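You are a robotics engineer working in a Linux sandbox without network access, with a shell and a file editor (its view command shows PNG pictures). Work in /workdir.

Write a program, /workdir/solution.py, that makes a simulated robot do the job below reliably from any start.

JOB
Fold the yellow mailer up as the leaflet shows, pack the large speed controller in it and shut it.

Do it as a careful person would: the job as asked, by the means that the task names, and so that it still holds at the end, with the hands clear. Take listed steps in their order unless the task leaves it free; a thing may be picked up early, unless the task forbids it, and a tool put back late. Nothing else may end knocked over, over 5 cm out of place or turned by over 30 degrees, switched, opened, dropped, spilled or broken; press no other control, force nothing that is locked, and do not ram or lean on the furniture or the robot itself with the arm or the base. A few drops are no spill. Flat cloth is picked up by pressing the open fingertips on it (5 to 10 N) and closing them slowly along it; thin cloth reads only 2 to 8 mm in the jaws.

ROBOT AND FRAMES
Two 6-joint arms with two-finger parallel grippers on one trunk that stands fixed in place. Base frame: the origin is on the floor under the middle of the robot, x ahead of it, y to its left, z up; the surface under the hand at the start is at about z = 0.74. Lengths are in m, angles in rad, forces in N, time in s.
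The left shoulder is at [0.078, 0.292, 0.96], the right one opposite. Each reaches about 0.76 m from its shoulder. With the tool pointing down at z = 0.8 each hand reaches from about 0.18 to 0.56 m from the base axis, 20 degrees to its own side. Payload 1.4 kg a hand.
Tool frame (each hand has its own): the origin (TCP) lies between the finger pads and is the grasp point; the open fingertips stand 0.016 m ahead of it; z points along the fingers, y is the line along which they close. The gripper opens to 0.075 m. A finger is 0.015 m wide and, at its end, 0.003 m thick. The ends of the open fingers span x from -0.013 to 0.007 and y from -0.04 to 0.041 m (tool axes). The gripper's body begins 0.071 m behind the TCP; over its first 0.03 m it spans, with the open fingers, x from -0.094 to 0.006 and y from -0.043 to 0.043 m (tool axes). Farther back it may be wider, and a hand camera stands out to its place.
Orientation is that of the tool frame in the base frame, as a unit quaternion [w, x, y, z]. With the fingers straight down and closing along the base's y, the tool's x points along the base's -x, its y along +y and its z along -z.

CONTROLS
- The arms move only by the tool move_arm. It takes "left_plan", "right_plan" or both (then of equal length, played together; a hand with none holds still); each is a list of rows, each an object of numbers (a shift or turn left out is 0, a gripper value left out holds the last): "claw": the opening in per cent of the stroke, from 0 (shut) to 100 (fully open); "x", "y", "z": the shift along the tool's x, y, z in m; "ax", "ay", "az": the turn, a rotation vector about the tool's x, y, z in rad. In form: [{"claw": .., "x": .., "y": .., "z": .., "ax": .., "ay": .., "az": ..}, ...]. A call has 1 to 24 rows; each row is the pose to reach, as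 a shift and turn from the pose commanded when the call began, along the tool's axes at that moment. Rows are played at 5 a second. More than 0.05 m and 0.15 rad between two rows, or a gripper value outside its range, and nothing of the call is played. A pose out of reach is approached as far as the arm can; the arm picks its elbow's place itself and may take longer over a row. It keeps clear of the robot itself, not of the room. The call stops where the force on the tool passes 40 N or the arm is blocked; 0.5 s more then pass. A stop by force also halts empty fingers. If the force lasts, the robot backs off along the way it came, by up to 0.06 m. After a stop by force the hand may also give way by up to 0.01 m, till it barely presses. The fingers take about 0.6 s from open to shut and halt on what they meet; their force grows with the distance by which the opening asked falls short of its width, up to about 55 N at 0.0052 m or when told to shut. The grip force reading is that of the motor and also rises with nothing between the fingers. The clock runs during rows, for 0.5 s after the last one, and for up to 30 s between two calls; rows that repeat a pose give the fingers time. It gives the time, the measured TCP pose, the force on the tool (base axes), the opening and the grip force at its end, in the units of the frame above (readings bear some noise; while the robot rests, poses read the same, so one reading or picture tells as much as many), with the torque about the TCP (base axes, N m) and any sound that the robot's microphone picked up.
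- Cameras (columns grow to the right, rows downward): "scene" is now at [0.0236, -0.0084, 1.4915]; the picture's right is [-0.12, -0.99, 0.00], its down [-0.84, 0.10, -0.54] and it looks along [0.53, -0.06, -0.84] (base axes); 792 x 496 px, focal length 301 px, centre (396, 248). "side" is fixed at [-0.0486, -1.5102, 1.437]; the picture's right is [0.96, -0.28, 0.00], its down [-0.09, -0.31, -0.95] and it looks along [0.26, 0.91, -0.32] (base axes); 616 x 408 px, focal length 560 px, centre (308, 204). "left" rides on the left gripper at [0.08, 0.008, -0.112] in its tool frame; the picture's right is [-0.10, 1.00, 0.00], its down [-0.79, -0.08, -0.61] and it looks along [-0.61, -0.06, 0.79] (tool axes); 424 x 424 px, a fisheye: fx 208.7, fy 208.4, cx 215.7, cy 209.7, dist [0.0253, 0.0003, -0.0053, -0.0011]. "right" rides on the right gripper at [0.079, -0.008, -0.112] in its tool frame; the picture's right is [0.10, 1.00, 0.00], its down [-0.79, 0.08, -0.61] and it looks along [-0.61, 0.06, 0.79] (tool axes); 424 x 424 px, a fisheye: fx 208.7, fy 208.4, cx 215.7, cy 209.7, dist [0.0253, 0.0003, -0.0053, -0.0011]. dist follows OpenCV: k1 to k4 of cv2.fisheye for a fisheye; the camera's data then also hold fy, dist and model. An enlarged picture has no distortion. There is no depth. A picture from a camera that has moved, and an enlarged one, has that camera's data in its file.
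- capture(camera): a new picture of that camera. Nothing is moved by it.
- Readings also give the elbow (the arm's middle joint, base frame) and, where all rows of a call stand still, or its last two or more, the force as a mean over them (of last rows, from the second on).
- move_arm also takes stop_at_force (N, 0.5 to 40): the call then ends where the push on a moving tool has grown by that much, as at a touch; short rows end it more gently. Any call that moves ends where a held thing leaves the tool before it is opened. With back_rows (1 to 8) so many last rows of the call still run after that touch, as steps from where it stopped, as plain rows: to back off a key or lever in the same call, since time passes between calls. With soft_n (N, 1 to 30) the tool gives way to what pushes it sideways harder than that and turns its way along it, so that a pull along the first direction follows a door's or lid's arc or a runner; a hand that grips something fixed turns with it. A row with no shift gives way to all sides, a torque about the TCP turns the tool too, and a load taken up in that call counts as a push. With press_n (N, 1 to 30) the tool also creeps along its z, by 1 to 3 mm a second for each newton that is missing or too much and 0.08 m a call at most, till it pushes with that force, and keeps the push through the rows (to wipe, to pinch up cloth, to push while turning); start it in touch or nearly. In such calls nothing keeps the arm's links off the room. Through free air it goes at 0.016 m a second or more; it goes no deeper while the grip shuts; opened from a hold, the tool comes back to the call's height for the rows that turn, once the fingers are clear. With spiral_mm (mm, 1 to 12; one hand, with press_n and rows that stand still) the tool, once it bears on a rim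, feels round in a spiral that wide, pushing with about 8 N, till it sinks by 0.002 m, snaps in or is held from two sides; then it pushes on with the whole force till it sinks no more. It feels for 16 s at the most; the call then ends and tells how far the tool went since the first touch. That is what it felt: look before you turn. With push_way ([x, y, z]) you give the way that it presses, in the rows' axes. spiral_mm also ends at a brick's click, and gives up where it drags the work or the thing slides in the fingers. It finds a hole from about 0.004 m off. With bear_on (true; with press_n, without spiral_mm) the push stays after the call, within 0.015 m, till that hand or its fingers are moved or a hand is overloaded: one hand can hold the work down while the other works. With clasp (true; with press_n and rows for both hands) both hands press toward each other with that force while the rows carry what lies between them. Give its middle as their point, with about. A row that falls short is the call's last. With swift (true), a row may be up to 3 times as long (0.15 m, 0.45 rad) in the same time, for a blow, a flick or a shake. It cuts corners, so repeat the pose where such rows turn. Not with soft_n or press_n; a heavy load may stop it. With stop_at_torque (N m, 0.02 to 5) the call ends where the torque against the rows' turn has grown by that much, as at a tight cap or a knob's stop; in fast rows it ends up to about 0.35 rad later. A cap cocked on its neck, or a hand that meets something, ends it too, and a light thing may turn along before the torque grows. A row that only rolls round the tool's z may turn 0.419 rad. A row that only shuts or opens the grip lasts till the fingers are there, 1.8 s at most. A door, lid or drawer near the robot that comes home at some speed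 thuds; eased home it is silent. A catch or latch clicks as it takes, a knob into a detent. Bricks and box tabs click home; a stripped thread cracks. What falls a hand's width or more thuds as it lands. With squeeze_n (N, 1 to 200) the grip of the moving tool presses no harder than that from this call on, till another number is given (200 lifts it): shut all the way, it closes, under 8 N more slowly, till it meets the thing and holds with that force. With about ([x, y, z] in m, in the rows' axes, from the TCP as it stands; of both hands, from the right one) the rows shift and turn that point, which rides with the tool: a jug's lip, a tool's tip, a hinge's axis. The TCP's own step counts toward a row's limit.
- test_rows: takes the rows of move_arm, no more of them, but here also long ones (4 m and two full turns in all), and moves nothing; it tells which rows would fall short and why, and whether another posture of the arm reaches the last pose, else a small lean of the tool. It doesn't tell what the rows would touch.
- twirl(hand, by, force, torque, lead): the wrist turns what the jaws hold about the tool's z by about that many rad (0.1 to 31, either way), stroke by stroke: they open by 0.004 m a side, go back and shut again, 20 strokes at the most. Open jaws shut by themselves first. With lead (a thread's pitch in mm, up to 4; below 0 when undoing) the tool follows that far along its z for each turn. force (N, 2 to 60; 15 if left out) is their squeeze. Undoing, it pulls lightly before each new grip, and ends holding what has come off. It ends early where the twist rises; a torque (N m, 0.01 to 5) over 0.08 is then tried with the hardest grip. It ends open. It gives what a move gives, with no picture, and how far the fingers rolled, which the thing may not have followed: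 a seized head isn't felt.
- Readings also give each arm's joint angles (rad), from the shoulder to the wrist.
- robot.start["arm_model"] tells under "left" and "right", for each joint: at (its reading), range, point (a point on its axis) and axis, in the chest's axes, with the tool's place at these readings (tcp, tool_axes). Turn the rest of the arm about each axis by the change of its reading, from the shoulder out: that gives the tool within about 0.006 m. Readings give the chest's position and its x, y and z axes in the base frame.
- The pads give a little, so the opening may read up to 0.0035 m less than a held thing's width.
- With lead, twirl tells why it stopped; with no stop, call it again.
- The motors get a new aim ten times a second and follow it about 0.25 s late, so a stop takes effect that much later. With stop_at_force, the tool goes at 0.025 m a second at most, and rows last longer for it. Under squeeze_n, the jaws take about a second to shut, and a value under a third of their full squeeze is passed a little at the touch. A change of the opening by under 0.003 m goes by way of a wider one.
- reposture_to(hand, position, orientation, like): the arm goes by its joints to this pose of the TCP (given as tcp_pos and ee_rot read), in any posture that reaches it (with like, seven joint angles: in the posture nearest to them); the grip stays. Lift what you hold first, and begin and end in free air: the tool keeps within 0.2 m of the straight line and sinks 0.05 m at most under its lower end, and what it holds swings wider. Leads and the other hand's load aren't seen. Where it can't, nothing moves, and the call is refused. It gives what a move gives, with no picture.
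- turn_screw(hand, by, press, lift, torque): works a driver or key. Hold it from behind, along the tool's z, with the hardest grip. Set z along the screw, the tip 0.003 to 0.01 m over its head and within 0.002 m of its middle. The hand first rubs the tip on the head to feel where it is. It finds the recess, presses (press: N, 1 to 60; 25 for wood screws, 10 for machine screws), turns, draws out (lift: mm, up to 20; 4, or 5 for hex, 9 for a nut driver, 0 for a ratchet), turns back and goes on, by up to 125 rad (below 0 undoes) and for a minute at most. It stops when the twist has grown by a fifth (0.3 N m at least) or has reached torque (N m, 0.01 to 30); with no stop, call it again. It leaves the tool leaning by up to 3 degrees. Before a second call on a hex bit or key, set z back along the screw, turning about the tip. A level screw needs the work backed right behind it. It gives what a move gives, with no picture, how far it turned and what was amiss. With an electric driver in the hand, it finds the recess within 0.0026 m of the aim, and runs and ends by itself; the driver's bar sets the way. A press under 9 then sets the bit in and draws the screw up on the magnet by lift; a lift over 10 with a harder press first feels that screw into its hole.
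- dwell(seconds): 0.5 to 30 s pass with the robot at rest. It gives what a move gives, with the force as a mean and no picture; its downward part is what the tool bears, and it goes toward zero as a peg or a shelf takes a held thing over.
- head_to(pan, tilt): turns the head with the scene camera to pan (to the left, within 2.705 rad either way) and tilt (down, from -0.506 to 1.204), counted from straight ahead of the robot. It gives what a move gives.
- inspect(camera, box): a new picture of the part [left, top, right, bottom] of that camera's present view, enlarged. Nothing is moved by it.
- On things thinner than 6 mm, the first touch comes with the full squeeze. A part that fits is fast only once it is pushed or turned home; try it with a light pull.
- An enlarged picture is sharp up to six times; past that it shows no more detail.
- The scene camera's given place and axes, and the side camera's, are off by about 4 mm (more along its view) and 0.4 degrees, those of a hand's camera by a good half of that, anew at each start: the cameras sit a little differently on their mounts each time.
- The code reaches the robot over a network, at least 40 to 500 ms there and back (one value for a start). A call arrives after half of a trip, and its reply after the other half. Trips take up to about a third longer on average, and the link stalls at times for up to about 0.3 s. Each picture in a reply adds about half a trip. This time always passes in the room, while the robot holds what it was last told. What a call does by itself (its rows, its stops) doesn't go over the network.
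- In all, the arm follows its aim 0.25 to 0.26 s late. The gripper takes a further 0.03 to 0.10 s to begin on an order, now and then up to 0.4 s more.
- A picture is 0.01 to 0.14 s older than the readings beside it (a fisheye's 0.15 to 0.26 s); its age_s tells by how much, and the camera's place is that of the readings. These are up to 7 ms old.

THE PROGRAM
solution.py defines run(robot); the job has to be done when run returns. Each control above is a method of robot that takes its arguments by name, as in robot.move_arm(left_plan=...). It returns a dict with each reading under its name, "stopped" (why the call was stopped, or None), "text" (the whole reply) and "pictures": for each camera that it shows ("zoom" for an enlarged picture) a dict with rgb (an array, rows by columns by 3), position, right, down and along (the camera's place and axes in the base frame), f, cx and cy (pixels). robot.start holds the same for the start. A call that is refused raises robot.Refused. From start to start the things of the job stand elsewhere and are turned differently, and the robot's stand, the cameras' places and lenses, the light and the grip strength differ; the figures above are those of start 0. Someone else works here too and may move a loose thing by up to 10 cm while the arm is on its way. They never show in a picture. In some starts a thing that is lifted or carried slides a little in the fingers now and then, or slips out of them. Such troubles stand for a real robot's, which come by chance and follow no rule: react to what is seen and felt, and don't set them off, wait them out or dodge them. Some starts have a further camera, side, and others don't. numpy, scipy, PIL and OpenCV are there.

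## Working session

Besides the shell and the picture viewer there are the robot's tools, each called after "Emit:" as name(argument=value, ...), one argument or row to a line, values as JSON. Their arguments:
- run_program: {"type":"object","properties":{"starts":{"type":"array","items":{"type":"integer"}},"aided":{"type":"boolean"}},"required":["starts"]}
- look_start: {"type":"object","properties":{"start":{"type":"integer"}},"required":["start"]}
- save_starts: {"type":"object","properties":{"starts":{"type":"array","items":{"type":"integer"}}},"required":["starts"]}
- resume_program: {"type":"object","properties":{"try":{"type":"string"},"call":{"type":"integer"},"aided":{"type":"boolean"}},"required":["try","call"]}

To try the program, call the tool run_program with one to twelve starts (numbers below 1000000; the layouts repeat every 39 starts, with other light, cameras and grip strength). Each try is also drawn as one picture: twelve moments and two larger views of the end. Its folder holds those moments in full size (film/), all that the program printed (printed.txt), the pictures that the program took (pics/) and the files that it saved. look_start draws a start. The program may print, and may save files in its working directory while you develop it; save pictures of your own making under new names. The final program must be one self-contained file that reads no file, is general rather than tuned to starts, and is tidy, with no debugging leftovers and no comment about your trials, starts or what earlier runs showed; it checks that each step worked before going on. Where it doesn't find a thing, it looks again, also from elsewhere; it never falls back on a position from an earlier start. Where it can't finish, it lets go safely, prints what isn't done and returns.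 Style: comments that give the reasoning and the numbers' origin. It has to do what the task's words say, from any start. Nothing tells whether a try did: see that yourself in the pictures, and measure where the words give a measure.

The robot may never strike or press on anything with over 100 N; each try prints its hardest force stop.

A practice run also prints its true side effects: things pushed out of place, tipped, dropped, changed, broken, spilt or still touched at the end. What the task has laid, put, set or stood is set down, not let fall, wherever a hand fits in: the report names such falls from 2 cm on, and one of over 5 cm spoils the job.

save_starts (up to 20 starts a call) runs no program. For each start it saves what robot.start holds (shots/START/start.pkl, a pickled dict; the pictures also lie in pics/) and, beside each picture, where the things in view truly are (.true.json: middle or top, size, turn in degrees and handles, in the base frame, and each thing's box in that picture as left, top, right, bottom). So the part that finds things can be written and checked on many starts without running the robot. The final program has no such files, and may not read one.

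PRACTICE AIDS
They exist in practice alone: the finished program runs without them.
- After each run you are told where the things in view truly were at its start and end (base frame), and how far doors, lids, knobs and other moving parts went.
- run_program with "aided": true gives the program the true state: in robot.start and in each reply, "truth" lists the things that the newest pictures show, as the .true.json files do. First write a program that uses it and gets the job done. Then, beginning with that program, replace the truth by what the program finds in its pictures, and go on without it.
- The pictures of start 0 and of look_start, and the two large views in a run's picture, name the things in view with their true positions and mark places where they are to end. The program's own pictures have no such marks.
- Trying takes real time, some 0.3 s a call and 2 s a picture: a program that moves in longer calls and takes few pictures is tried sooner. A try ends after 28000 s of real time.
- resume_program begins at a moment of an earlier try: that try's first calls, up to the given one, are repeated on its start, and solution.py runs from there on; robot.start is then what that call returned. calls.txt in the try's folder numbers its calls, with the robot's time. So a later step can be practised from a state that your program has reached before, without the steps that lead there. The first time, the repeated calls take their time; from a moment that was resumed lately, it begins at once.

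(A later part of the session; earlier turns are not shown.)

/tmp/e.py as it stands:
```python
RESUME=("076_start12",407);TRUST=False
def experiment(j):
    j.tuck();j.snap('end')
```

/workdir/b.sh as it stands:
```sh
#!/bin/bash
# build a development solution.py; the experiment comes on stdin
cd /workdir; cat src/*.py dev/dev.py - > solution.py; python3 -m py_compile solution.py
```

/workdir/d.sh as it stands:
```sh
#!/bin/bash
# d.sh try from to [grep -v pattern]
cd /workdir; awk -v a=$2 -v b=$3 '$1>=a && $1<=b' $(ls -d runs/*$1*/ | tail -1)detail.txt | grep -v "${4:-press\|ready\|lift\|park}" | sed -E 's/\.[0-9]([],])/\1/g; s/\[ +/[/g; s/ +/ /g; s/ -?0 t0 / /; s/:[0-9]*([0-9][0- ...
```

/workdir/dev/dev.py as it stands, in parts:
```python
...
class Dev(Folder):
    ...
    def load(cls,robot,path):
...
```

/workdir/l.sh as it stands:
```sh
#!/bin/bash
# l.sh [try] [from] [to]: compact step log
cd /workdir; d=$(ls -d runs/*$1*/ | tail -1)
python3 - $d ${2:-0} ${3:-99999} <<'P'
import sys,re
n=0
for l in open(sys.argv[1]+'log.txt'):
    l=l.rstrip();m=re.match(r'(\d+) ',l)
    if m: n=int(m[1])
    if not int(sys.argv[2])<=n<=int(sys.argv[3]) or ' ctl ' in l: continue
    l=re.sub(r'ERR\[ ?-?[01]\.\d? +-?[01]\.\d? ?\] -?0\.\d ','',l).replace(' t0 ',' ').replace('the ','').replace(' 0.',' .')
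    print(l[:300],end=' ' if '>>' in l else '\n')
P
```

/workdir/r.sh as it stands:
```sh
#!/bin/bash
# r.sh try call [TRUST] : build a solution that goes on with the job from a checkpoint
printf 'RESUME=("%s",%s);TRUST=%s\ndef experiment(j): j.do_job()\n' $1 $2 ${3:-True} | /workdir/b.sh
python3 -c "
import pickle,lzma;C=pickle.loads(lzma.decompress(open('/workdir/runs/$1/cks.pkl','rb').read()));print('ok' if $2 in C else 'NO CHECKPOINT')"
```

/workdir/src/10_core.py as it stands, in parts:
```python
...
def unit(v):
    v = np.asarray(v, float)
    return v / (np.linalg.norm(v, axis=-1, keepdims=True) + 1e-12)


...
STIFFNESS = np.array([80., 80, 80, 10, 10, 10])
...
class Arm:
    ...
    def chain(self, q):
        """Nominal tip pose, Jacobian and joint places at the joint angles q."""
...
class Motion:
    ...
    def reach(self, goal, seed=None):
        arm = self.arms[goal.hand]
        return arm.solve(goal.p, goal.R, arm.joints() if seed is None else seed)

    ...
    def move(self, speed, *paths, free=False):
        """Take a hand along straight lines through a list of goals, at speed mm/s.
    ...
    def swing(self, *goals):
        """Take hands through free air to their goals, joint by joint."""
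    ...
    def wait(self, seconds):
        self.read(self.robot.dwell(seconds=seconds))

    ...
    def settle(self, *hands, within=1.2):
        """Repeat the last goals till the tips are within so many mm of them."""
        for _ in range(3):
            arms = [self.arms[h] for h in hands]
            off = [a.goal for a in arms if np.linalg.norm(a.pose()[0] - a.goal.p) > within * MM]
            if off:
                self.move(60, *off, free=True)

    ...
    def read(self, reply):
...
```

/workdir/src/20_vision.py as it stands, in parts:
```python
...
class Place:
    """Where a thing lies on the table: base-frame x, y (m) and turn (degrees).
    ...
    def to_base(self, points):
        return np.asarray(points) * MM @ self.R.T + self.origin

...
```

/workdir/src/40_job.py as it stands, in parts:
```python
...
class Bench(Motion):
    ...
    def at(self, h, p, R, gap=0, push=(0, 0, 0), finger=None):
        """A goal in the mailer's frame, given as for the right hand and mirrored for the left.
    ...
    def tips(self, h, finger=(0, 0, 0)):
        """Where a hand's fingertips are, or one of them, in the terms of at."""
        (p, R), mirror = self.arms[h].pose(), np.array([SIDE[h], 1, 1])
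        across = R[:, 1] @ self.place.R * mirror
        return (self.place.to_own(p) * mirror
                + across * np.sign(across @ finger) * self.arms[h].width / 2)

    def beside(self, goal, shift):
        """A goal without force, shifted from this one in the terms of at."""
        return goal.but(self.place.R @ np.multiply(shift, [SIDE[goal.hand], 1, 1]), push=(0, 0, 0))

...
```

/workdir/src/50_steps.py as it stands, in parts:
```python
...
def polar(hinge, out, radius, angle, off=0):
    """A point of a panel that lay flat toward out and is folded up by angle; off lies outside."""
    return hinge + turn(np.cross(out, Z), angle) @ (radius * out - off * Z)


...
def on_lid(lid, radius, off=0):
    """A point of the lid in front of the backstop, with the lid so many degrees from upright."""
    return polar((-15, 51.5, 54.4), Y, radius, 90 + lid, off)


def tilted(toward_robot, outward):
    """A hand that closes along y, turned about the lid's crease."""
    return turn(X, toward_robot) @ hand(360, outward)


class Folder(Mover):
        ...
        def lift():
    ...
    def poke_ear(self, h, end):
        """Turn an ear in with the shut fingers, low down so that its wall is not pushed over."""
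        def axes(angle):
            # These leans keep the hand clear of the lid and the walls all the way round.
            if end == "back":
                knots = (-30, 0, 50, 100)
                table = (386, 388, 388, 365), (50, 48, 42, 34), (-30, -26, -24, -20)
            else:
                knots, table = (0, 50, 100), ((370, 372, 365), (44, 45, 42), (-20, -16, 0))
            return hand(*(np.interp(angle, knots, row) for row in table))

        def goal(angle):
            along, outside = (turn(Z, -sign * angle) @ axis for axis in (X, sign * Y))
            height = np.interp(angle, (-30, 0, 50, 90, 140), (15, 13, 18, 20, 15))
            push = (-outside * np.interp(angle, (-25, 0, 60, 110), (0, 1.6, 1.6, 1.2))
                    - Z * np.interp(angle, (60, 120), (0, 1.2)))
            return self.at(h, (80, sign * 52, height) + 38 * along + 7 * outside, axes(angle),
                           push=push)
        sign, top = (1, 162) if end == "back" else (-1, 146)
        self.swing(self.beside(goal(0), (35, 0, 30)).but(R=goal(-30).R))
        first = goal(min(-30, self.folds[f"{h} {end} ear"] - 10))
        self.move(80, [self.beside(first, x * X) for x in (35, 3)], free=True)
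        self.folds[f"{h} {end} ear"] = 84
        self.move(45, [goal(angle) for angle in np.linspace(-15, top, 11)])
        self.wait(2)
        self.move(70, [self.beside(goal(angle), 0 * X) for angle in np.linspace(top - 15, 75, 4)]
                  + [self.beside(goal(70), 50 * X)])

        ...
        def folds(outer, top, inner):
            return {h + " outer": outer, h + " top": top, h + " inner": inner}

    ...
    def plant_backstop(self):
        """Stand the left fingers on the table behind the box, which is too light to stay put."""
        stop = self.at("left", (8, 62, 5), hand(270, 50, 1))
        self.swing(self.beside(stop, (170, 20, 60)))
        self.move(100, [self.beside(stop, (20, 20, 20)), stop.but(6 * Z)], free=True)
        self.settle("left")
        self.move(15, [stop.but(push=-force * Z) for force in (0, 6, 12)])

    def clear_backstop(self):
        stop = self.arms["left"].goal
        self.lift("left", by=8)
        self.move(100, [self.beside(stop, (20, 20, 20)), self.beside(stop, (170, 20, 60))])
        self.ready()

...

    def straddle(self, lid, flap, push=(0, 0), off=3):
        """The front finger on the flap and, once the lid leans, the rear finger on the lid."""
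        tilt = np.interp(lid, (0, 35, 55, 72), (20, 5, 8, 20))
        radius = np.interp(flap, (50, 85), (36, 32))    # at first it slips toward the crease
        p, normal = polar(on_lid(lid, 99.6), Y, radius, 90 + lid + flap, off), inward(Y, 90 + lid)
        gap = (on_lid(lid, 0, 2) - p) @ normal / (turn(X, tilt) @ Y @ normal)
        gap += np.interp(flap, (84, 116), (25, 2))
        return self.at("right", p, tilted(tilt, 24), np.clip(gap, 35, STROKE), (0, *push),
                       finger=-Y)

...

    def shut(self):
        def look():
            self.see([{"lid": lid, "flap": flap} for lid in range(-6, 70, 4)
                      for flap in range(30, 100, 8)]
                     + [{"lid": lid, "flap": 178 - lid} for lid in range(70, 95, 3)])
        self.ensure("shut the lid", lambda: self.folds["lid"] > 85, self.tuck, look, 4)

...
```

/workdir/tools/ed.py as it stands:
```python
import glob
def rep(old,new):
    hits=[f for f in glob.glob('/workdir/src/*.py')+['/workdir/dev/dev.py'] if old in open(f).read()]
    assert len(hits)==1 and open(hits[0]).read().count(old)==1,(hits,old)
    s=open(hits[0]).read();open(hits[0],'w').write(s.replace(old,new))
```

```bash
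cd /workdir; ./d.sh 077 405 470 "xxx"; ./l.sh 077
```

```text
408 plant_backstop699 lag[0 0 -2] L[-177,81,63]f[2,-5,1] R[226,-39,122]f[0,-3,-1] m[-5,0,1] B=86 lI=94 lO=90 lT=85 lw=94 rI=95 rO=90 rT=84 rw=94
409 plant_backstop700 lag[-1 0 0] L[-8,61,11]f[-1,4,-3] m[-5,-1,1] F=91
410 plant_backstop702 lag[-1 2 -2] L[-9,64,2]f[-1,1,12] m[-5,-1,1] 
411 tuck761 lag[0 2 2] m[-5,-1,1] flap=45
412 tuck762 lag[0 0 2] R[-14,64,196]f[-5,5,2]w50 m[-5,-1,1] 
413 tuck763 lag[-2 1 0] R[-17,64,194]f[1,-1,0]w50 m[-5,-1,1] 
414 tuck763 lag[0 1 2] R[-15,65,197]f[-4,3,0]w50 m[-5,-1,1] 
415 tuck763 lag[-1 1 2] m[-5,-1,1] 
416 tuck764 lag[-1 -1 0] R[-15,40,179]f[-3,5,2]w58 m[-5,-1,1] B=90 flap=58 lid=8
417 tuck775 lag[0 4 6] R[-14,24,166]f[0,1,3]w58 m[-5,-1,1] B=92 flap=63 lid=15
418 tuck775 lag[-1 -3 -2] R[-15,17,158]f[0,0,5]w58 m[-5,-1,1] flap=71 lid=19
419 tuck775 lag[0 -4 2] R[-15,0,140]f[0,-1,5]w61 m[-5,-1,1] flap=72 lid=31
420 tuck775 lag[0 -9 0] R[-15,-15,115]f[-1,-2,5]w56 g2 m[-5,-1,1] flap=84 lid=44
421 tuck775 lag[0 -6 -2] R[-15,-12,113]f[3,-8,3]w56 g2 m[-5,-2,1] flap=93 lid=43
422 tuck775 lag[0 0 0] R[-14,-6,115]f[-1,-2,2]w56 g2 m[-5,-2,2] flap=102 lid=40
423 tuck775 lag[1 11 4] R[-14,-1,99]f[-3,2,2]w50 g1 m[-5,-2,1] flap=128 lid=38
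424 tuck775 lag[1 10 0] R[-14,-2,95]f[0,-1,4]w50 g2 m[-5,-2,1] flap=120 lid=30
425 tuck775 lag[1 10 0] R[-14,-1,95]f[-1,1,0]w50 g2 m[-5,-1,1] 
426 tuck775 lag[1 10 0] R[-13,-2,95]f[-2,3,0]w51 g3 m[-5,-2,1] 
427 tuck775 lag[1 10 12] R[-14,-4,93]f[-1,3,6]w50 g3 m[-5,-3,1] lid=32
428 tuck775 lag[1 8 11] R[-13,-6,92]f[4,0,9]w51 g6 m[-5,-4,1] 
429 tuck775 lag[2 8 11] R[-13,-7,92]f[2,0,10]w51 g7 m[-5,-4,1] lid=33
430 tuck775 lag[1 7 11] R[-13,-7,92]f[1,2,12]w51 g8 m[-5,-4,1] 
  !! 431 ['stopped in row 6 (right hand): force on tool passed its limit at 40 N (reading']
EXC [('experiment', 1985), ('tuck', 1775), ('move', 271), ('follow', 1972), ('follow', 335), ('play', 376)] Failed('stopped in row 6 (right hand): force on tool passed its limit at 40 N (readings are from after stop); commanded pose is now measured one')
```

```bash
cd /workdir; cat tools/pre.py; cat > /tmp/c.py <<'E'
a=j.arms['right']
for lid,flap in((15,74),(38,97),(57,116),(70,114)):
  p=polar(on_lid(lid,99.6),Y,32,90+lid+flap,3);rad=unit(on_lid(0,0)-p);tan=np.cross(X,rad)
  print('lid',lid,'radial from vertical %.0f'%np.degrees(np.arctan2(rad[1],-rad[2])))
  for t in(8,lid-10,lid,lid+10):
    o=''
    for out in(0,12,24,36):
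      q=j.reach(j.at('right',p,tilted(t,out),38,finger=-Y))
      if q is None: o+='   ---------------  ';continue
      J=a.chain(q)[2][:3];C=j.place.R.T@J@np.diag(1/STIFFNESS)@J.T@j.place.R*1000
      C=np.linalg.inv(np.linalg.inv(C)[1:,1:]);r=rad[1:];n=tan[1:]
      o+='  rr%.1f tt%.1f rt%+.1f  '%(r@C@r,n@C@n,r@C@n)
    print('  t',t,o)
E
python3 tools/pre.py 076_start12 407 "$(cat /tmp/c.py)"
```

```text
# pre.py try call : kinematic dry run of the rest of the job from a checkpoint
import sys;T,N=sys.argv[1],int(sys.argv[2]);__name__='x'
exec(open('/workdir/tools/dry.py').read());exec(open('/workdir/dev/dev.py').read())
d=Dev.load(FakeRobot({}),(T,N));j=object.__new__(Dry);vars(j).update(vars(d));j.robot=FakeRobot({});j.bad={};j.out=[];j.env=[];fit_controller=lambda *a:j.controller
try: exec(sys.argv[3])
except Failed as e: print('FAIL',e,['%s%d'%(f.name,f.lineno) for f in traceback.extract_tb(e.__traceback__) if f.filename=='<string>'][-4:-1])
print({k:round(v) for k,v in j.bad.items()})
lid 15 radial from vertical 30
  t 8    ---------------     ---------------    rr3.1 tt8.3 rt+0.3    rr2.8 tt9.0 rt+0.0  
  t 5    ---------------     ---------------    rr3.3 tt8.2 rt+0.5    rr2.9 tt8.8 rt+0.3  
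  t 15    ---------------    rr3.1 tt7.8 rt-0.2    rr2.7 tt8.6 rt-0.4    rr2.4 tt9.3 rt-0.6  
  t 25   rr3.2 tt6.9 rt-0.9    rr2.8 tt7.8 rt-1.1    rr2.4 tt8.7 rt-1.3    rr2.2 tt9.5 rt-1.6  
lid 38 radial from vertical 56
  t 8    ---------------    rr4.3 tt6.3 rt+2.1    rr4.0 tt6.9 rt+2.5    rr3.8 tt7.3 rt+2.8  
  t 28   rr2.7 tt6.9 rt+1.0    rr2.4 tt7.5 rt+1.4    rr2.2 tt8.2 rt+1.8    rr1.9 tt8.9 rt+2.1  
  t 38   rr2.2 tt7.0 rt+0.4    rr1.8 tt7.7 rt+0.8    rr1.5 tt8.5 rt+1.1    rr1.2 tt9.3 rt+1.4  
  t 48   rr1.8 tt6.8 rt-0.2    rr1.4 tt7.5 rt+0.0    rr1.1 tt8.4 rt+0.3    rr0.9 tt9.4 rt+0.5  
lid 57 radial from vertical 76
  t 8   rr5.6 tt4.6 rt+1.8    rr5.8 tt4.7 rt+2.5    rr6.0 tt4.8 rt+3.0    rr6.0 tt4.9 rt+3.5  
  t 47   rr2.3 tt6.3 rt+1.6    rr2.2 tt6.5 rt+2.1    rr2.3 tt7.0 rt+2.7    rr2.4 tt7.7 rt+3.3  
  t 57   rr1.8 tt6.2 rt+1.0    rr1.7 tt6.5 rt+1.5    rr1.6 tt7.1 rt+2.0    rr1.7 tt8.0 rt+2.6  
  t 67   rr1.6 tt5.8 rt+0.3    rr1.4 tt6.1 rt+0.8    rr1.2 tt6.9 rt+1.2    rr1.2 tt8.1 rt+1.7  
lid 70 radial from vertical 89
  t 8   rr6.4 tt3.8 rt+1.5    rr6.9 tt3.5 rt+2.0    rr7.3 tt3.3 rt+2.5    rr7.6 tt3.2 rt+2.9  
  t 60   rr2.3 tt5.5 rt+1.7    rr2.4 tt5.4 rt+2.2    rr2.6 tt5.8 rt+2.8    rr2.9 tt6.5 rt+3.5  
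  t 70   rr1.9 tt5.3 rt+1.0    rr1.9 tt5.3 rt+1.5    rr2.0 tt5.9 rt+2.1    rr2.2 tt6.9 rt+2.8  
  t 80   rr1.8 tt4.4 rt+0.4    rr1.7 tt4.7 rt+0.9    rr1.6 tt5.7 rt+1.4     ---------------  
{}
```

```bash
cd /workdir; python3 - <<'P'
s=open('src/50_steps.py').read()
a=s.index('    def straddle(');b=s.index('        self.wait(2)\n        self.lift("right", by=25)')
s=s[:a]+'''    def straddle(self, lid, flap, gap=48, inward_force=0, closing_force=0, off=3):
        """The lower fingertip on the flap, and the upper finger over the lid's edge.

        The flap's angle depends on how near to the lid's hinge the fingertip is.  So the hand
        points at that hinge: along its fingers it is four times as stiff as across them.
        """
        radius = np.interp(flap, (50, 85), (35, 30))    # at first it slips toward the crease
        p = polar(on_lid(lid, 99.6), Y, radius, 90 + lid + flap, off)
        to_hinge = unit(on_lid(0, 0) - p)
        return self.at("right", p, tilted(np.clip(lid + 2, 22, 62), 24), gap,
                       inward_force * to_hinge + closing_force * np.cross(to_hinge, X), finger=-Y)

    def felt_lid(self):
        """The lid's angle, from where the upper finger lies on it."""
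        _, y, z = self.tips("right", finger=Y) - on_lid(0, 0)
        return np.degrees(np.arctan2(-y, z - 2))

    def tuck(self):
        """Draw the lid down by its flap, steer the flap inside the front wall, and press home."""
        def on_top(lid, radius, gap, tilt, down):
            return self.at("right", on_lid(lid, radius, 3), tilted(tilt, 24), gap, -down * Z,
                           finger=Y)
        rest, bent = self.folds["back"] + self.folds["lid"] - 90, self.folds["flap"]
        self.plant_backstop()
        over = self.beside(self.straddle(rest, bent, off=30), 10 * Z)
        self.swing(self.beside(over, (130, -30, 10)))
        self.move(100, [over] + [self.straddle(rest, bent, off=off) for off in (22, 9)], free=True)
        self.settle("right")
        self.move(30, [self.straddle(rest + 1, bent + 3)]
                  + [self.straddle(max(lid, rest + 8), max(flap, bent + 16), 48, force, 0.2)
                     for lid, flap, force in ((8, 64, 2), (15, 76, 3), (24, 90, 3.2))])
        # By now the box has slid against the backstop, which it touches at y = 58.
        slid = self.place.to_base((self.tips("left")[1] - 58) * Y)
        self.place = Place(*slid[:2], self.place.yaw)
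        # The flap's edge passes the wall's top with the lid at 64 degrees, and is inside it
        # if bent by over 104.
        for lid, gap in ((36, 46), (45, 30), (57, 29)):
            self.move(30, self.straddle(max(lid, rest + 8), 114, gap, 3.6, lid / 80))
        for force in (1.2, 2, 3, 4, 5.5, 7):
            if self.felt_lid() < 70:
                self.move(30, self.straddle(73, 113, 29, 3.6, force))
        # Tipping the hand upright takes the lower finger off the flap and out of the way.
        lid = self.felt_lid()
        self.folds.update(lid=91, flap=88)
        for g in [on_top(lid, 80, 27, 45, 2), on_top(lid, 77, 33, 20, 2),
                       on_top(lid, 72, 50, 0, 3), on_top(92, 68, 70, -8, 10)]:
            self.move(30, g)
'''+s[b:]
open('src/50_steps.py','w').write(s)
P
python3 tools/pre.py 076_start12 407 "j.tuck()";python3 tools/pre.py 076_start12 432 "j.tuck()"; ./b.sh < /tmp/e.py
```

```text
{}
{}
```

Emit:
resume_program(
  try="076_start12",
  call=407,
  aided=true,
)

```text
start 12: the program ran to its end; ended at 1000 s after 33 calls; force stops 0; side effects: none; picture: runs/078_start12/film.png
truly, at the start (base frame, m): yellow mailer middle [0.383, 0.339, 0.741], turned -114.0 degrees; large speed controller middle [0.47, -0.037, 0.758], turned -162.0 degrees; yellow mailer inside top [0.387, 0.338, 0.743], turned -114.0 degrees; orange lead middle [0.32, -0.315, 0.743]; red lead middle [0.265, -0.315, 0.743]; blue lead middle [0.375, -0.315, 0.743]; orange plug middle [0.317, -0.431, 0.746], turned 180.0 degrees; red plug middle [0.262, -0.429, 0.746], turned 180.0 degrees; blue plug middle [0.372, -0.431, 0.746], turned 180.0 degrees; yellow mailer right front ear middle [0.272, 0.277, 0.741], turned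 to -0.0 degrees (shut 90.0, open 0.0); orange plug middle [0.317, -0.199, 0.746], turned 0.0 degrees; yellow mailer front wall middle [0.312, 0.371, 0.741], turned to 0.0 degrees (shut 90.0, open 0.0); red plug middle [0.262, -0.201, 0.746], turned 0.0 degrees; blue plug middle [0.372, -0.199, 0.746], turned 0.0 degrees; yellow mailer right outer wall middle [0.338, 0.239, 0.741], turned to -0.0 degrees (shut 90.0, open 0.0); yellow mailer right wall top middle [0.326, 0.212, 0.741], turned to -0.0 degrees (shut 90.0, open 0.0)
truly, at the end (base frame, m): yellow mailer middle [0.401, 0.073, 0.741], turned -87.0 degrees; large speed controller middle [0.409, 0.072, 0.761], turned -177.0 degrees; blue plug middle [0.372, -0.199, 0.746], turned 0.0 degrees; orange plug middle [0.317, -0.199, 0.746], turned 0.0 degrees; yellow mailer left wall top middle [0.396, 0.153, 0.795], turned to 84.9 degrees (shut 90.0, open 0.0); yellow mailer left lid wing middle [0.399, 0.143, 0.818], turned to 94.4 degrees (shut 90.0, open 0.0); red plug middle [0.262, -0.201, 0.746], turned 0.0 degrees; yellow mailer right wall top middle [0.406, -0.007, 0.795], turned to 83.7 degrees (shut 90.0, open 0.0); yellow mailer right lid wing middle [0.407, 0.003, 0.818], turned to 94.4 degrees (shut 90.0, open 0.0); yellow mailer left outer wall middle [0.396, 0.156, 0.768], turned to 89.5 degrees (shut 90.0, open 0.0); yellow mailer right outer wall middle [0.406, -0.011, 0.768], turned to 89.5 degrees (shut 90.0, open 0.0); yellow mailer left inner wall middle [0.397, 0.149, 0.769], turned to 94.3 degrees (shut 90.0, open 0.0); blue lead middle [0.375, -0.315, 0.743]; yellow mailer right inner wall middle [0.406, -0.003, 0.77], turned to 95.4 degrees (shut 90.0, open 0.0); orange lead middle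 [0.32, -0.315, 0.743]; red lead middle [0.265, -0.315, 0.743]
truly, parts that move: yellow mailer right front ear turns from 90 (shut) to 0 (open) degrees: -0 at the start, -0 to -0 on the way, -0 at the end; yellow mailer front wall turns from 90 (shut) to 0 (open) degrees: 0 at the start, 0 to 91.4 on the way, 91.4 at the end; yellow mailer right outer wall turns from 90 (shut) to 0 (open) degrees: -0 at the start, -0 to 89.5 on the way, 89.5 at the end; yellow mailer right wall top turns from 90 (shut) to 0 (open) degrees: -0 at the start, -0 to 83.7 on the way, 83.7 at the end; yellow mailer left wall top turns from 90 (shut) to 0 (open) degrees: 84.8 at the start, 84.8 to 84.9 on the way, 84.9 at the end; yellow mailer left lid wing turns from 90 (shut) to 0 (open) degrees: 94.5 at the start, 94.4 to 94.5 on the way, 94.4 at the end; yellow mailer right lid wing turns from 90 (shut) to 0 (open) degrees: 94.5 at the start, 94.4 to 94.5 on the way, 94.4 at the end; yellow mailer left outer wall turns from 90 (shut) to 0 (open) degrees: 89.5 at the start, 89.5 to 89.5 on the way, 89.5 at the end
```

```bash
cd /workdir; ./d.sh 078 410 470 "xxx"; ./l.sh 078
```

```text
410 plant_backstop702 lag[-1 2 -2] L[-9,64,2]f[-1,1,12] m[-5,-1,1] 
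411 tuck763 lag[1 2 2] m[-5,-1,1] flap=45
412 tuck764 lag[-1 1 5] R[-16,64,199]f[-5,5,2]w48 m[-5,-1,1] 
413 tuck765 lag[-2 1 3] R[-16,64,197]f[4,-4,-1]w48 m[-5,-1,1] 
414 tuck765 lag[0 -1 -3] R[-15,62,191]f[3,-4,0]w48 m[-5,-1,1] 
415 tuck765 lag[1 -1 -3] R[-13,62,190]f[-3,2,-1]w48 m[-5,-1,1] 
416 tuck766 lag[-2 21 22] R[-17,24,168]f[-3,4,4]w47 m[-5,-1,1] B=92 flap=61 lid=18
417 tuck775 lag[-3 31 51] R[-17,24,175]f[1,0,8]w46 m[-5,-7,1] flap=57 lid=15
418 tuck775 lag[-5 32 57] R[-20,9,166]f[2,-1,11]w29 m[-5,-7,1] flap=53 lid=21
419 tuck775 lag[-10 12 47] R[-25,-20,138]f[1,-5,10]w30 m[-8,-1,2] -1 t0 B=90 flap=46 lid=50
420 tuck778 lag[-5 6 15] R[-19,-30,80]f[-1,0,4]w30 m[-8,-1,1] B=91 flap=45 lid=84
421 tuck778 lag[-4 6 13] R[-19,-30,79]f[-1,1,3]w29 m[-8,-1,1] lid=86
422 tuck778 lag[-4 6 12] R[-19,-31,78]f[0,0,5]w29 m[-7,-1,1] flap=43
423 tuck778 lag[-5 6 12] R[-19,-31,78]f[-1,1,5]w29 m[-7,-1,1] flap=42
424 tuck778 lag[-5 6 12] R[-19,-31,77]f[0,0,6]w30 m[-7,-1,1] flap=41
425 tuck778 lag[-5 6 11] R[-19,-31,77]f[-1,-1,8]w29 m[-7,-1,1] flap=39
426 tuck784 lag[3 -3 -5] R[-12,-32,75]f[0,0,-1]w27 m[-6,-2,1] flap=36
427 tuck784 lag[4 -2 -5] R[-10,-35,78]f[3,-3,1]w34 m[-6,-1,1] lid=80
428 tuck784 lag[7 -5 -9] R[-8,-42,77]f[3,-5,1]w50 m[-6,-1,1] flap=39 lid=72
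429 tuck784 lag[6 5 5] R[-8,-46,64]f[4,-4,12]w70 m[-6,-1,1] flap=37 lid=87
431 lift061 lag[2 8 3] R[-13,-43,87]f[-1,1,-2]w70 m[-7,-2,1] lid=64
432 tuck788 lag[-6 -3 2] R[-31,-97,44]f[0,0,1] m[-8,-1,1] flap=40 lid=53
433 tuck789 lag[0 -5 2] R[-25,-56,44]f[4,-8,2] m[-8,-1,3] 0 t2 flap=59 lid=39
434 tuck790 lag[-3 2 5] R[87,-87,94]f[-5,2,-1] m[-8,-1,1] flap=45 lid=42
435 lift061 lag[-1 0 -1] L[-9,55,11]f[0,3,-2] R[89,-89,93]f[-3,2,-2] m[-8,-3,1] 
436 clear_backstop707 lag[-1 1 -1] L[-178,76,64]f[2,-4,1] m[-8,-3,1] 
437 ready047 lag[-1 0 0] lag[0 -1 0] L[-230,-29,120]f[-1,3,0] R[230,-31,119]f[-1,-2,-1] m[-8,-3,1] 
440 snap end m[-8,-3,1] 
DONE
```

```bash
cd /workdir; PYTHONPATH=tools python3 - <<'P'
from ed import rep
rep("tilted(np.clip(lid + 2, 22, 62), 24), gap,","tilted(tilt, 24), gap,")
rep('''        to_hinge = unit(on_lid(0, 0) - p)
''','''        to_hinge = unit(on_lid(0, 0) - p)
        tilt = np.clip(lid + flap - 114, 20, 62)        # the upper finger laps 12 mm over the lid
''')
rep('''        self.move(30, [self.straddle(rest + 1, bent + 3)]
                  + [self.straddle(max(lid, rest + 8), max(flap, bent + 16), 48, force, 0.2)
                     for lid, flap, force in ((8, 64, 2), (15, 76, 3), (24, 90, 3.2))])
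''','''        for g in ([self.straddle(rest + 1, bent + 2), self.straddle(rest + 8, bent + 8, 48, 1.2, 1)]
                  + [self.straddle(max(lid, rest + 14), max(flap, bent + 16), 46, force, 1.4)
                     for lid, flap, force in ((14, 64, 2.4), (19, 78, 3), (30, 90, 3.3))]):
            self.move(30, g)
''')
rep('''        for lid, gap in ((36, 46), (45, 30), (57, 29)):
            self.move(30, self.straddle(max(lid, rest + 8), 114, gap, 3.6, lid / 80))
        for force in (1.2, 2, 3, 4, 5.5, 7):
''','''        for lid, flap, gap in ((40, 100, 40), (47, 110, 31), (57, 115, 29)):
            self.move(30, self.straddle(max(lid, rest + 14), flap, gap, 3.6, 1.4))
        for force in (1.6, 2.5, 3.5, 5, 7):
''')
P
cat > /tmp/e.py <<'E'
RESUME=("076_start12",407);TRUST=False
def experiment(j):
    j.tuck()
E
python3 tools/pre.py 076_start12 407 "j.tuck()";python3 tools/pre.py 076_start12 432 "j.tuck()"; ./b.sh < /tmp/e.py
```

```text
{}
{}
```

Emit:
resume_program(
  try="076_start12",
  call=407,
  aided=true,
)

```text
start 12: the program ran to its end; ended at 999 s after 30 calls; force stops 0; side effects: none; picture: runs/079_start12/film.png
truly, at the start (base frame, m): yellow mailer middle [0.383, 0.339, 0.741], turned -114.0 degrees; large speed controller middle [0.47, -0.037, 0.758], turned -162.0 degrees; yellow mailer inside top [0.387, 0.338, 0.743], turned -114.0 degrees; orange lead middle [0.32, -0.315, 0.743]; red lead middle [0.265, -0.315, 0.743]; blue lead middle [0.375, -0.315, 0.743]; orange plug middle [0.317, -0.431, 0.746], turned 180.0 degrees; red plug middle [0.262, -0.429, 0.746], turned 180.0 degrees; blue plug middle [0.372, -0.431, 0.746], turned 180.0 degrees; yellow mailer right front ear middle [0.272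, 0.277, 0.741], turned to -0.0 degrees (shut 90.0, open 0.0); orange plug middle [0.317, -0.199, 0.746], turned 0.0 degrees; yellow mailer front wall middle [0.312, 0.371, 0.741], turned to 0.0 degrees (shut 90.0, open 0.0); red plug middle [0.262, -0.201, 0.746], turned 0.0 degrees; blue plug middle [0.372, -0.199, 0.746], turned 0.0 degrees; yellow mailer right outer wall middle [0.338, 0.239, 0.741], turned to -0.0 degrees (shut 90.0, open 0.0); yellow mailer right wall top middle [0.326, 0.212, 0.741], turned to -0.0 degrees (shut 90.0, open 0.0)
truly, at the end (base frame, m): yellow mailer middle [0.401, 0.07, 0.741], turned -87.0 degrees; large speed controller middle [0.407, 0.069, 0.761], turned -178.0 degrees; blue plug middle [0.372, -0.199, 0.746], turned 0.0 degrees; orange plug middle [0.317, -0.199, 0.746], turned 0.0 degrees; yellow mailer left wall top middle [0.398, 0.15, 0.795], turned to 84.8 degrees (shut 90.0, open 0.0); yellow mailer right wall top middle [0.405, -0.01, 0.795], turned to 83.7 degrees (shut 90.0, open 0.0); red plug middle [0.262, -0.201, 0.746], turned 0.0 degrees; yellow mailer left outer wall middle [0.398, 0.154, 0.768], turned to 89.5 degrees (shut 90.0, open 0.0); yellow mailer right outer wall middle [0.405, -0.013, 0.768], turned to 89.5 degrees (shut 90.0, open 0.0); yellow mailer left inner wall middle [0.398, 0.147, 0.769], turned to 94.4 degrees (shut 90.0, open 0.0); yellow mailer right inner wall middle [0.405, -0.006, 0.77], turned to 95.4 degrees (shut 90.0, open 0.0); blue lead middle [0.375, -0.315, 0.743]; yellow mailer left lid wing middle [0.399, 0.141, 0.773], turned to 94.4 degrees (shut 90.0, open 0.0); yellow mailer right lid wing middle [0.405, 0.0, 0.773], turned to 94.4 degrees (shut 90.0, open 0.0);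 orange lead middle [0.32, -0.315, 0.743]; red lead middle [0.265, -0.315, 0.743]
truly, parts that move: yellow mailer right front ear turns from 90 (shut) to 0 (open) degrees: -0 at the start, -0 to -0 on the way, -0 at the end; yellow mailer front wall turns from 90 (shut) to 0 (open) degrees: 0 at the start, 0 to 90.9 on the way, 89 at the end; yellow mailer right outer wall turns from 90 (shut) to 0 (open) degrees: -0 at the start, -0 to 89.5 on the way, 89.5 at the end; yellow mailer right wall top turns from 90 (shut) to 0 (open) degrees: -0 at the start, -0 to 83.7 on the way, 83.7 at the end; yellow mailer left wall top turns from 90 (shut) to 0 (open) degrees: 84.8 at the start, 84.8 to 84.8 on the way, 84.8 at the end; yellow mailer left lid wing turns from 90 (shut) to 0 (open) degrees: 94.5 at the start, 94.4 to 94.5 on the way, 94.4 at the end; yellow mailer right lid wing turns from 90 (shut) to 0 (open) degrees: 94.5 at the start, 94.4 to 94.5 on the way, 94.4 at the end; yellow mailer left outer wall turns from 90 (shut) to 0 (open) degrees: 89.5 at the start, 89.5 to 89.5 on the way, 89.5 at the end
```

```bash
cd /workdir; ./d.sh 079 414 470 "xxx"; ./l.sh 079
```

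```text
414 tuck766 lag[0 -2 -1] R[-15,62,192]f[2,-3,0]w48 m[-5,0,1] 
415 tuck766 lag[0 0 0] R[-15,63,193]f[-2,0,-1]w48 m[-5,0,1] 
416 tuck770 lag[1 2 5] R[-14,58,193]f[-1,3,1]w48 m[-5,0,1] lid=1.3
417 tuck770 lag[0 -2 1] R[-14,37,182]f[-4,4,3]w47 m[-5,0,1] B=88 flap=57 lid=7
418 tuck770 lag[1 2 0] R[-14,19,168]f[-4,4,2]w46 m[-5,0,1] B=92 flap=61 lid=14
419 tuck770 lag[1 3 5] R[-14,12,160]f[-3,3,4]w46 m[-5,0,1] flap=73 lid=18
420 tuck770 lag[1 1 7] R[-13,-2,142]f[-3,1,4]w45 m[-5,0,1] flap=84 lid=29
421 tuck777 lag[0 -1 6] R[-14,-17,124]f[-3,1,4]w40 m[-5,-2,1] -1 t0 flap=99 lid=39
422 tuck777 lag[-1 -3 1] R[-15,-27,107]f[0,-4,5]w30 g1 m[-5,-2,1] -1 t0 flap=113 lid=49
423 tuck777 lag[-1 1 3] R[-16,-30,94]f[-1,-3,5]w29 m[-5,-2,1] -1 t0 flap=123 lid=54
424 tuck780 lag[-1 5 10] R[-16,-32,75]f[0,-3,4]w29 g2 m[-5,-2,1] -1 t0 flap=128 lid=65
425 tuck780 lag[-1 3 5] R[-16,-33,71]f[-1,-3,5]w29 g3 m[-5,-2,1] -1 t0 flap=124 lid=70
426 tuck786 lag[0 -5 -3] R[-14,-37,70]f[0,-1,0]w28 g3 m[-5,-2,1] -1 t0 flap=112 lid=72
427 tuck786 lag[4 -3 -5] R[-10,-38,71]f[4,-4,1]w33 m[-5,-2,1] -1 t0 flap=102 lid=74
428 tuck786 lag[6 -2 -6] R[-9,-42,75]f[3,-5,1]w50 m[-5,-2,1] -1 t0 
429 tuck786 lag[5 6 0] R[-9,-45,59]f[4,-4,10]w70 m[-5,-2,1] -1 t0 F=89 flap=88 lid=91
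431 lift061 lag[2 4 2] R[-12,-46,86]f[0,1,-2]w70 m[-5,-2,1] -1 t0 
432 tuck790 lag[-4 -3 1] R[-29,-98,42]f[0,-1,2] m[-5,-2,1] -1 t0 
433 tuck791 lag[-1 -7 0] R[-26,-59,42]f[3,-6,2] m[-5,-2,1] -1 t0 
434 tuck792 lag[-3 2 4] R[87,-87,93]f[-3,3,-1] m[-5,-2,1] -1 t0 
435 lift061 lag[-1 1 -1] L[-8,56,12]f[-1,3,-3] m[-5,-4,1] 
436 clear_backstop707 lag[-1 0 -1] L[-178,74,64]f[3,-6,0] m[-5,-4,1] 
437 ready047 lag[0 0 1] lag[1 0 1] L[-229,-30,120]f[0,5,0] R[230,-29,120]f[0,-3,-2] m[-5,-4,1] 
DONE
```

```bash
cd /workdir; python3 - <<'P'
s=open('src/50_steps.py').read()
a=s.index('        for g in ([self.straddle(rest + 1');b=s.index('    def shut(self)')
s=s[:a]+'''        self.move(30, [self.straddle(rest + 1, bent + 2),
                       self.straddle(rest + 8, bent + 8, 48, 1.2, 1)])
        # The flap's edge passes the wall's top with the lid at 64 degrees, and is inside it if
        # bent by over 104.  From about there, the upper finger must keep the lid from rising.
        for lid, flap, gap, force in ((14, 64, 46, 2.4), (19, 78, 46, 3), (30, 90, 46, 3.3),
                                      (40, 100, 40, 3.6), (47, 108, 31, 3.6), (57, 111, 29, 3.5)):
            if flap > 90:       # by now the box has slid against the backstop
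                slid = self.place.to_base((self.tips("left")[1] - 58) * Y)
                self.place = Place(*slid[:2], self.place.yaw)
            if flap > bent + 12:
                self.move(30, self.straddle(max(lid, rest + 14), flap, gap, force, 1.4))
        for force in (1.8, 2.6, 3.6, 5, 7):     # the wings rub on the side walls
            if self.felt_lid() < 70:
                self.move(30, self.straddle(73, 110, 29, 3.4, force))
        # Tipping the hand upright takes the lower finger off the flap and out of the way.
        lid = self.felt_lid()
        self.folds.update(lid=91, flap=88)
        self.move(30, [on_top(lid, 80, 27, 45, 2), on_top(lid, 77, 33, 20, 2),
                       on_top(lid, 72, 50, 0, 3), on_top(92, 68, 70, -8, 10)])
        self.wait(2)
        self.lift("right", by=40)
        self.move(120, self.beside(self.arms["right"].goal, (130, -30, 10)))
        self.clear_backstop()

'''+s[b:]
open('src/50_steps.py','w').write(s)
P
./r.sh 076_start12 432 False
```

```text
ok
```

Emit:
resume_program(
  try="076_start12",
  call=432,
  aided=true,
)

```text
start 12: the program ran to its end; ended at 1049 s after 35 calls; force stops 1, the hardest at 40 N; side effects: none; picture: runs/080_start12/film.png
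truly, at the start (base frame, m): yellow mailer middle [0.383, 0.339, 0.741], turned -114.0 degrees; large speed controller middle [0.47, -0.037, 0.758], turned -162.0 degrees; yellow mailer inside top [0.387, 0.338, 0.743], turned -114.0 degrees; orange lead middle [0.32, -0.315, 0.743]; red lead middle [0.265, -0.315, 0.743]; blue lead middle [0.375, -0.315, 0.743]; orange plug middle [0.317, -0.431, 0.746], turned 180.0 degrees; red plug middle [0.262, -0.429, 0.746], turned 180.0 degrees; blue plug middle [0.372, -0.431, 0.746], turned 180.0 degrees; yellow mailer right front ear middle [0.272, 0.277, 0.741], turned to -0.0 degrees (shut 90.0, open 0.0); orange plug middle [0.317, -0.199, 0.746], turned 0.0 degrees; yellow mailer front wall middle [0.312, 0.371, 0.741], turned to 0.0 degrees (shut 90.0, open 0.0); red plug middle [0.262, -0.201, 0.746], turned 0.0 degrees; blue plug middle [0.372, -0.199, 0.746], turned 0.0 degrees; yellow mailer right outer wall middle [0.338, 0.239, 0.741], turned to -0.0 degrees (shut 90.0, open 0.0); yellow mailer right wall top middle [0.326, 0.212, 0.741], turned to -0.0 degrees (shut 90.0, open 0.0)
truly, at the end (base frame, m): yellow mailer middle [0.402, 0.072, 0.741], turned -86.0 degrees; large speed controller middle [0.408, 0.071, 0.761], turned -177.0 degrees; blue plug middle [0.372, -0.199, 0.746], turned 0.0 degrees; blue lead middle [0.375, -0.315, 0.743]; orange plug middle [0.317, -0.199, 0.746], turned 0.0 degrees; orange lead middle [0.32, -0.315, 0.743]; blue plug middle [0.372, -0.431, 0.746], turned 180.0 degrees; red plug middle [0.262, -0.201, 0.746], turned 0.0 degrees; red lead middle [0.265, -0.315, 0.743]; yellow mailer right outer wall middle [0.407, -0.011, 0.768], turned to 89.5 degrees (shut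 90.0, open 0.0); yellow mailer right wall top middle [0.407, -0.008, 0.795], turned to 83.7 degrees (shut 90.0, open 0.0); yellow mailer right inner wall middle [0.407, -0.004, 0.77], turned to 95.4 degrees (shut 90.0, open 0.0); yellow mailer right lid wing middle [0.409, 0.002, 0.819], turned to 94.4 degrees (shut 90.0, open 0.0); wiring chart middle [0.709, -0.48, 0.873], turned -90.0 degrees; yellow mailer back wall middle [0.453, 0.076, 0.768], turned to 90.8 degrees (shut 90.0, open 0.0); yellow mailer lid middle [0.419, 0.073, 0.831], turned to 42.1 degrees (shut 90.0, open 0.0)
truly, parts that move: yellow mailer right front ear turns from 90 (shut) to 0 (open) degrees: -0 at the start, -0 to -0 on the way, -0 at the end; yellow mailer front wall turns from 90 (shut) to 0 (open) degrees: 0 at the start, 0 to 91.5 on the way, 91.4 at the end; yellow mailer right outer wall turns from 90 (shut) to 0 (open) degrees: -0 at the start, -0 to 89.5 on the way, 89.5 at the end; yellow mailer right wall top turns from 90 (shut) to 0 (open) degrees: -0 at the start, -0 to 83.7 on the way, 83.7 at the end; yellow mailer left wall top turns from 90 (shut) to 0 (open) degrees: 84.8 at the start, 84.8 to 84.9 on the way, 84.9 at the end; yellow mailer left lid wing turns from 90 (shut) to 0 (open) degrees: 94.5 at the start, 94.4 to 94.5 on the way, 94.4 at the end; yellow mailer right lid wing turns from 90 (shut) to 0 (open) degrees: 94.5 at the start, 94.4 to 94.5 on the way, 94.4 at the end; yellow mailer left outer wall turns from 90 (shut) to 0 (open) degrees: 89.5 at the start, 89.5 to 89.5 on the way, 89.5 at the end
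```

```bash
cd /workdir; ./d.sh 080 414 570 "backstop\|lift\|ready"; ./l.sh 080
```

```text
435 park043 lag[1 0 0] lag[-1 0 5] m[-4,0,1] lT=85 lw=94
438 pick_controller190 lag[0 3 4] R[370,66,78]f[1,0,3]w75 m[-4,0,1] rI=95 rO=90 rT=84 rw=94
440 pick_controller198 lag[0 0 3] R[366,67,52]f[0,-1,4]w75 m[-4,0,1] 
441 pick_controller199 lag[0 0 2] R[366,67,52]f[0,-3,5]w75 m[-4,0,1] 
442 pick_controller199 lag[0 0 2] R[366,67,52]f[0,-2,5]w75 m[-4,0,1] 
443 pick_controller199 lag[1 0 2] R[367,67,52]f[1,-3,5]w75 m[-4,0,1] 
444 pick_controller200 lag[0 1 39] R[366,68,48]f[4,-14,30]w74 m[-4,0,1] 
446 back_off083 lag[0 2 -3] R[362,49,80]f[-1,4,-1]w75 m[-4,0,1] 
447 back_off084 lag[-1 3 -2] R[366,25,125]f[0,4,-1]w75 m[-4,0,1] 
453 park043 lag[0 -1 1] lag[-1 -1 4] m[-4,0,1] 
456 pick_controller190 lag[1 1 -3] R[371,63,72]f[1,0,2]w75 m[-4,0,1] 
458 pick_controller198 lag[1 0 3] R[367,68,52]f[0,-2,7]w75 m[-4,0,1] 
459 pick_controller199 lag[1 0 3] R[367,68,52]f[2,-3,7]w75 m[-4,0,1] 
460 pick_controller199 lag[1 0 3] R[367,68,52]f[2,-2,10]w75 m[-4,0,1] 
461 pick_controller199 lag[1 0 3] R[367,68,52]f[4,-2,12]w75 m[-4,0,1] 
462 pick_controller200 lag[1 0 38] R[367,68,48]f[5,-15,33]w75 m[-4,0,1] 
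464 pick_controller205 lag[-6 0 22] R[361,68,50]f[3,-5,7]w60 g35 m[-4,0,1] 
465 set_aside243 lag[152 -89 23] R[327,69,51]f[19,-19,21] m[-4,0,1] 
437 >> set speed controller aside   !! 445 ['stopped in row 1 (right hand): force on tool passed its limit at 40 N (reading']
  TROUBLE ['set_aside', 'pick_controller', 'grip'] Failed('stopped in row 1 (right hand): force on tool passed it
455 >> set speed controller aside   TROUBLE ['set_aside', 'set_controller_down', 'move', 'follow', 'follow', 'play', 'g', 'call'] Refused('row 1 steps farther than a row can; nothing moved')
EXC [('experiment', 1982), ('do_job', 1811), ('clear_controller', 1922), ('clear_controller', 1247), ('ensure', 1949), ('ensure', 1098), ('back_off', 1083), ('move', 271), ('follow', 1970), ('follow', 335), ('play', 358), ('g', 1848), ('call', 67), ('_answer', 53)] Refused('row 1 steps farther than 
```

```bash
cd /workdir; sed -n 1,50p src/35_table.py; cat tools/t_ctl.py; grep -n "def match_silhouette" -A32 src/20_vision.py; python3 - <<'P'
import pickle,glob,cv2,numpy as np
ims=[]
for f in sorted(glob.glob('/workdir/runs/080*/ctl_*.pkl'))[:1]+sorted(glob.glob('/workdir/runs/080*/hand_*.pkl'))[:1]+sorted(glob.glob('/workdir/runs/067_start12/ctl_*.pkl'))[:1]:
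    im=pickle.load(open(f,'rb'))['pic']['rgb'];ims.append(cv2.resize(im,None,fx=400/im.shape[0],fy=400/im.shape[0]))
cv2.imwrite('/workdir/view/a.png',np.hstack(ims)[...,::-1])
P
```

```text
# ---------------------------------------------------------------- the controller and the table

# Corners of the controller's black base, red heat sink and fan (half length, half width, top).
CONTROLLER = np.array([(sx * x, sy * y, z) for sx in (-1, 1) for sy in (-1, 1) for x, y, z in
                       ((29, 23, 0), (29, 23, 19), (25, 21, 29), (16, 16, 37))], float)


def is_red(rgb):
    return rgb[..., 0] > 1.8 * rgb[..., 1] + 12


def is_black_or_red(rgb):
    """Both are far poorer in green than the table and the mat; so is card in the shade."""
    _, g, b = np.moveaxis(rgb, -1, 0)
    light = np.percentile(g, 75)
    return (g < 0.45 * light) & ~(is_yellow(rgb) & (g - b > 0.08 * light))


def spot_controller(picture):
    """The middle of the patch most like the controller: small, dark, and partly red."""
    view, grid = top_view(picture, MIDDLE, 450, 3)
    dark, red = np.float32(is_black_or_red(view)), np.float32(is_red(view))
    core, wide = cv2.blur(dark, (15, 15)), cv2.blur(dark, (41, 41))
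    score = core - wide + np.interp(cv2.blur(red, (15, 15)), (0, 0.1, 0.5, 0.7), (-1, 0, 0, -1))
    behind = grid[np.unravel_index(score.argmax(), score.shape)]
    # Its middle is 19 mm above the table, so nearer to the camera than the patch it hides.
    return Place(*(behind + (picture.p - behind) * 19 * MM / (picture.p[2] - TABLE))[:2])


def fit_controller(picture, around, reach):
    """The controller's place within reach mm of around, or None if it isn't there."""
    share, place = match_silhouette(picture, is_black_or_red, [CONTROLLER], around,
                                    range(0, 180, 3), reach, 1)
    hidden = silhouette(picture.p, [place.to_base(CONTROLLER)], place, 80, 1) > 0
    red = is_red(top_view(picture, place, 80, 1)[0])[hidden].mean()
    return place if share > 0.6 and 0.06 < red < 0.65 else None


class Table:
    """Where there is room on the table, from one picture with the hands out of the way."""

    REACH, CELL = 480, 4

    def __init__(self, picture, blank, controller):
        view, self.grid = top_view(picture, MIDDLE, self.REACH, self.CELL)
        xs, self.ys = self.grid[:, 0, 0], self.grid[0, :, 1]
        parts = [blank.to_base(corners) for corners in panel_corners({})]
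        ours = grow(self.mask(parts + [controller.to_base(CONTROLLER)], picture.p), 3) > 0
import sys;exec(open('/workdir/tools/t_see.py').read().split("V='-v'")[0])
def one(f):
    d,p=load(f);c=d['truth'][0].get('large speed controller')
    r=Place(*c['centre'][:2],c['yaw']) if c else Place(d['place']['x'],d['place']['y'],d['place']['yaw'])
    share,q=match_silhouette(p,is_black_or_red,[CONTROLLER],r,range(0,180,3),30,1)
    red=is_red(top_view(p,q,80,1)[0])[silhouette(p.p,[q.to_base(CONTROLLER)],q,80,1)>0].mean()
    return 'r%.2f '%red+'%s %.2f%s %s %d'%(f[5:].replace('start','')[:-4],share,'' if fit_controller(p,r,30) else ' NONE',((q.origin-r.origin)[:2]*1000).round().astype(int),wrap(2*(q.yaw-r.yaw))/2)
print('; '.join(Pool().map(one,sys.argv[1:])))
101:def match_silhouette(picture, coloured, parts, around, yaws, reach, cell):
102-    """Slide and turn a thing over the table till it best covers the pixels of its colour.
103-
104-    Gives the share of its silhouette that matches, and its place.
105-    """
106-    turned = {yaw: [Place(around.x, around.y, yaw).to_base(part) for part in parts] for yaw in yaws}
107-    corners = np.vstack([np.vstack(parts) for parts in turned.values()])
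108-    size = np.abs(cast(picture.p, corners) - around.origin).max() / MM + 5 * cell
109-    view, grid = top_view(picture, around, reach + size, cell)
110-    wanted, half = np.float32(coloured(view)), int(size // cell)
111-    matches = []
112-    for yaw in yaws:
113-        shape = silhouette(picture.p, turned[yaw], around, size, cell)
114-        # The colour counts for a match inside the silhouette, and against it just outside.
115-        pattern = 2 * np.float32(shape) - grow(shape, 4)
116-        _, score, _, (col, row) = cv2.minMaxLoc(cv2.matchTemplate(wanted, pattern, cv2.TM_CCORR))
117-        matches.append((score / shape.sum(), Place(*grid[row + half, col + half, :2], yaw)))
118-    return max(matches, key=lambda match: match[0])
119-
120-
121-# ---------------------------------------------------------------- the flat blank
122-
123-# The mailer's frame: origin on the table under the middle of its floor, x toward its right
124-# wall, y toward the lid, z up; in mm.  Half of the outline, measured on an enlarged picture.
125-CARD = 3.0
126-HALF_OUTLINE = [
127-    (0, -93.7), (5.3, -95), (9.3, -99), (10.7, -104.4), (80, -104.4), (80, -102.8),
128-    (102.5, -100.8), (126.9, -86.9), (126.9, -58.7), (123.2, -55), (80, -55), (80, -51.5),
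129-    (83.3, -51.5), (89, -52.9), (136.3, -52.9), (136.3, -48.6), (143.1, -48.6), (193.7, -45.7),
130-    (193.7, -10.5), (196.2, -8.5), (196.2, 8.5), (193.7, 10.5), (193.7, 45.7), (143.1, 48.6),
131-    (136.3, 48.6), (136.3, 52.9), (89, 52.9), (83.3, 51.5), (80, 51.5), (80, 55), (123.2, 55),
132-    (126.9, 58.7), (126.9, 86.9), (102.5, 100.8), (80, 102.8), (80, 104.4), (72.4, 104.4),
133-    (72.4, 108), (80, 109), (87, 112.3), (94, 117.6), (101.5, 125.8), (109.3, 136.9),
```

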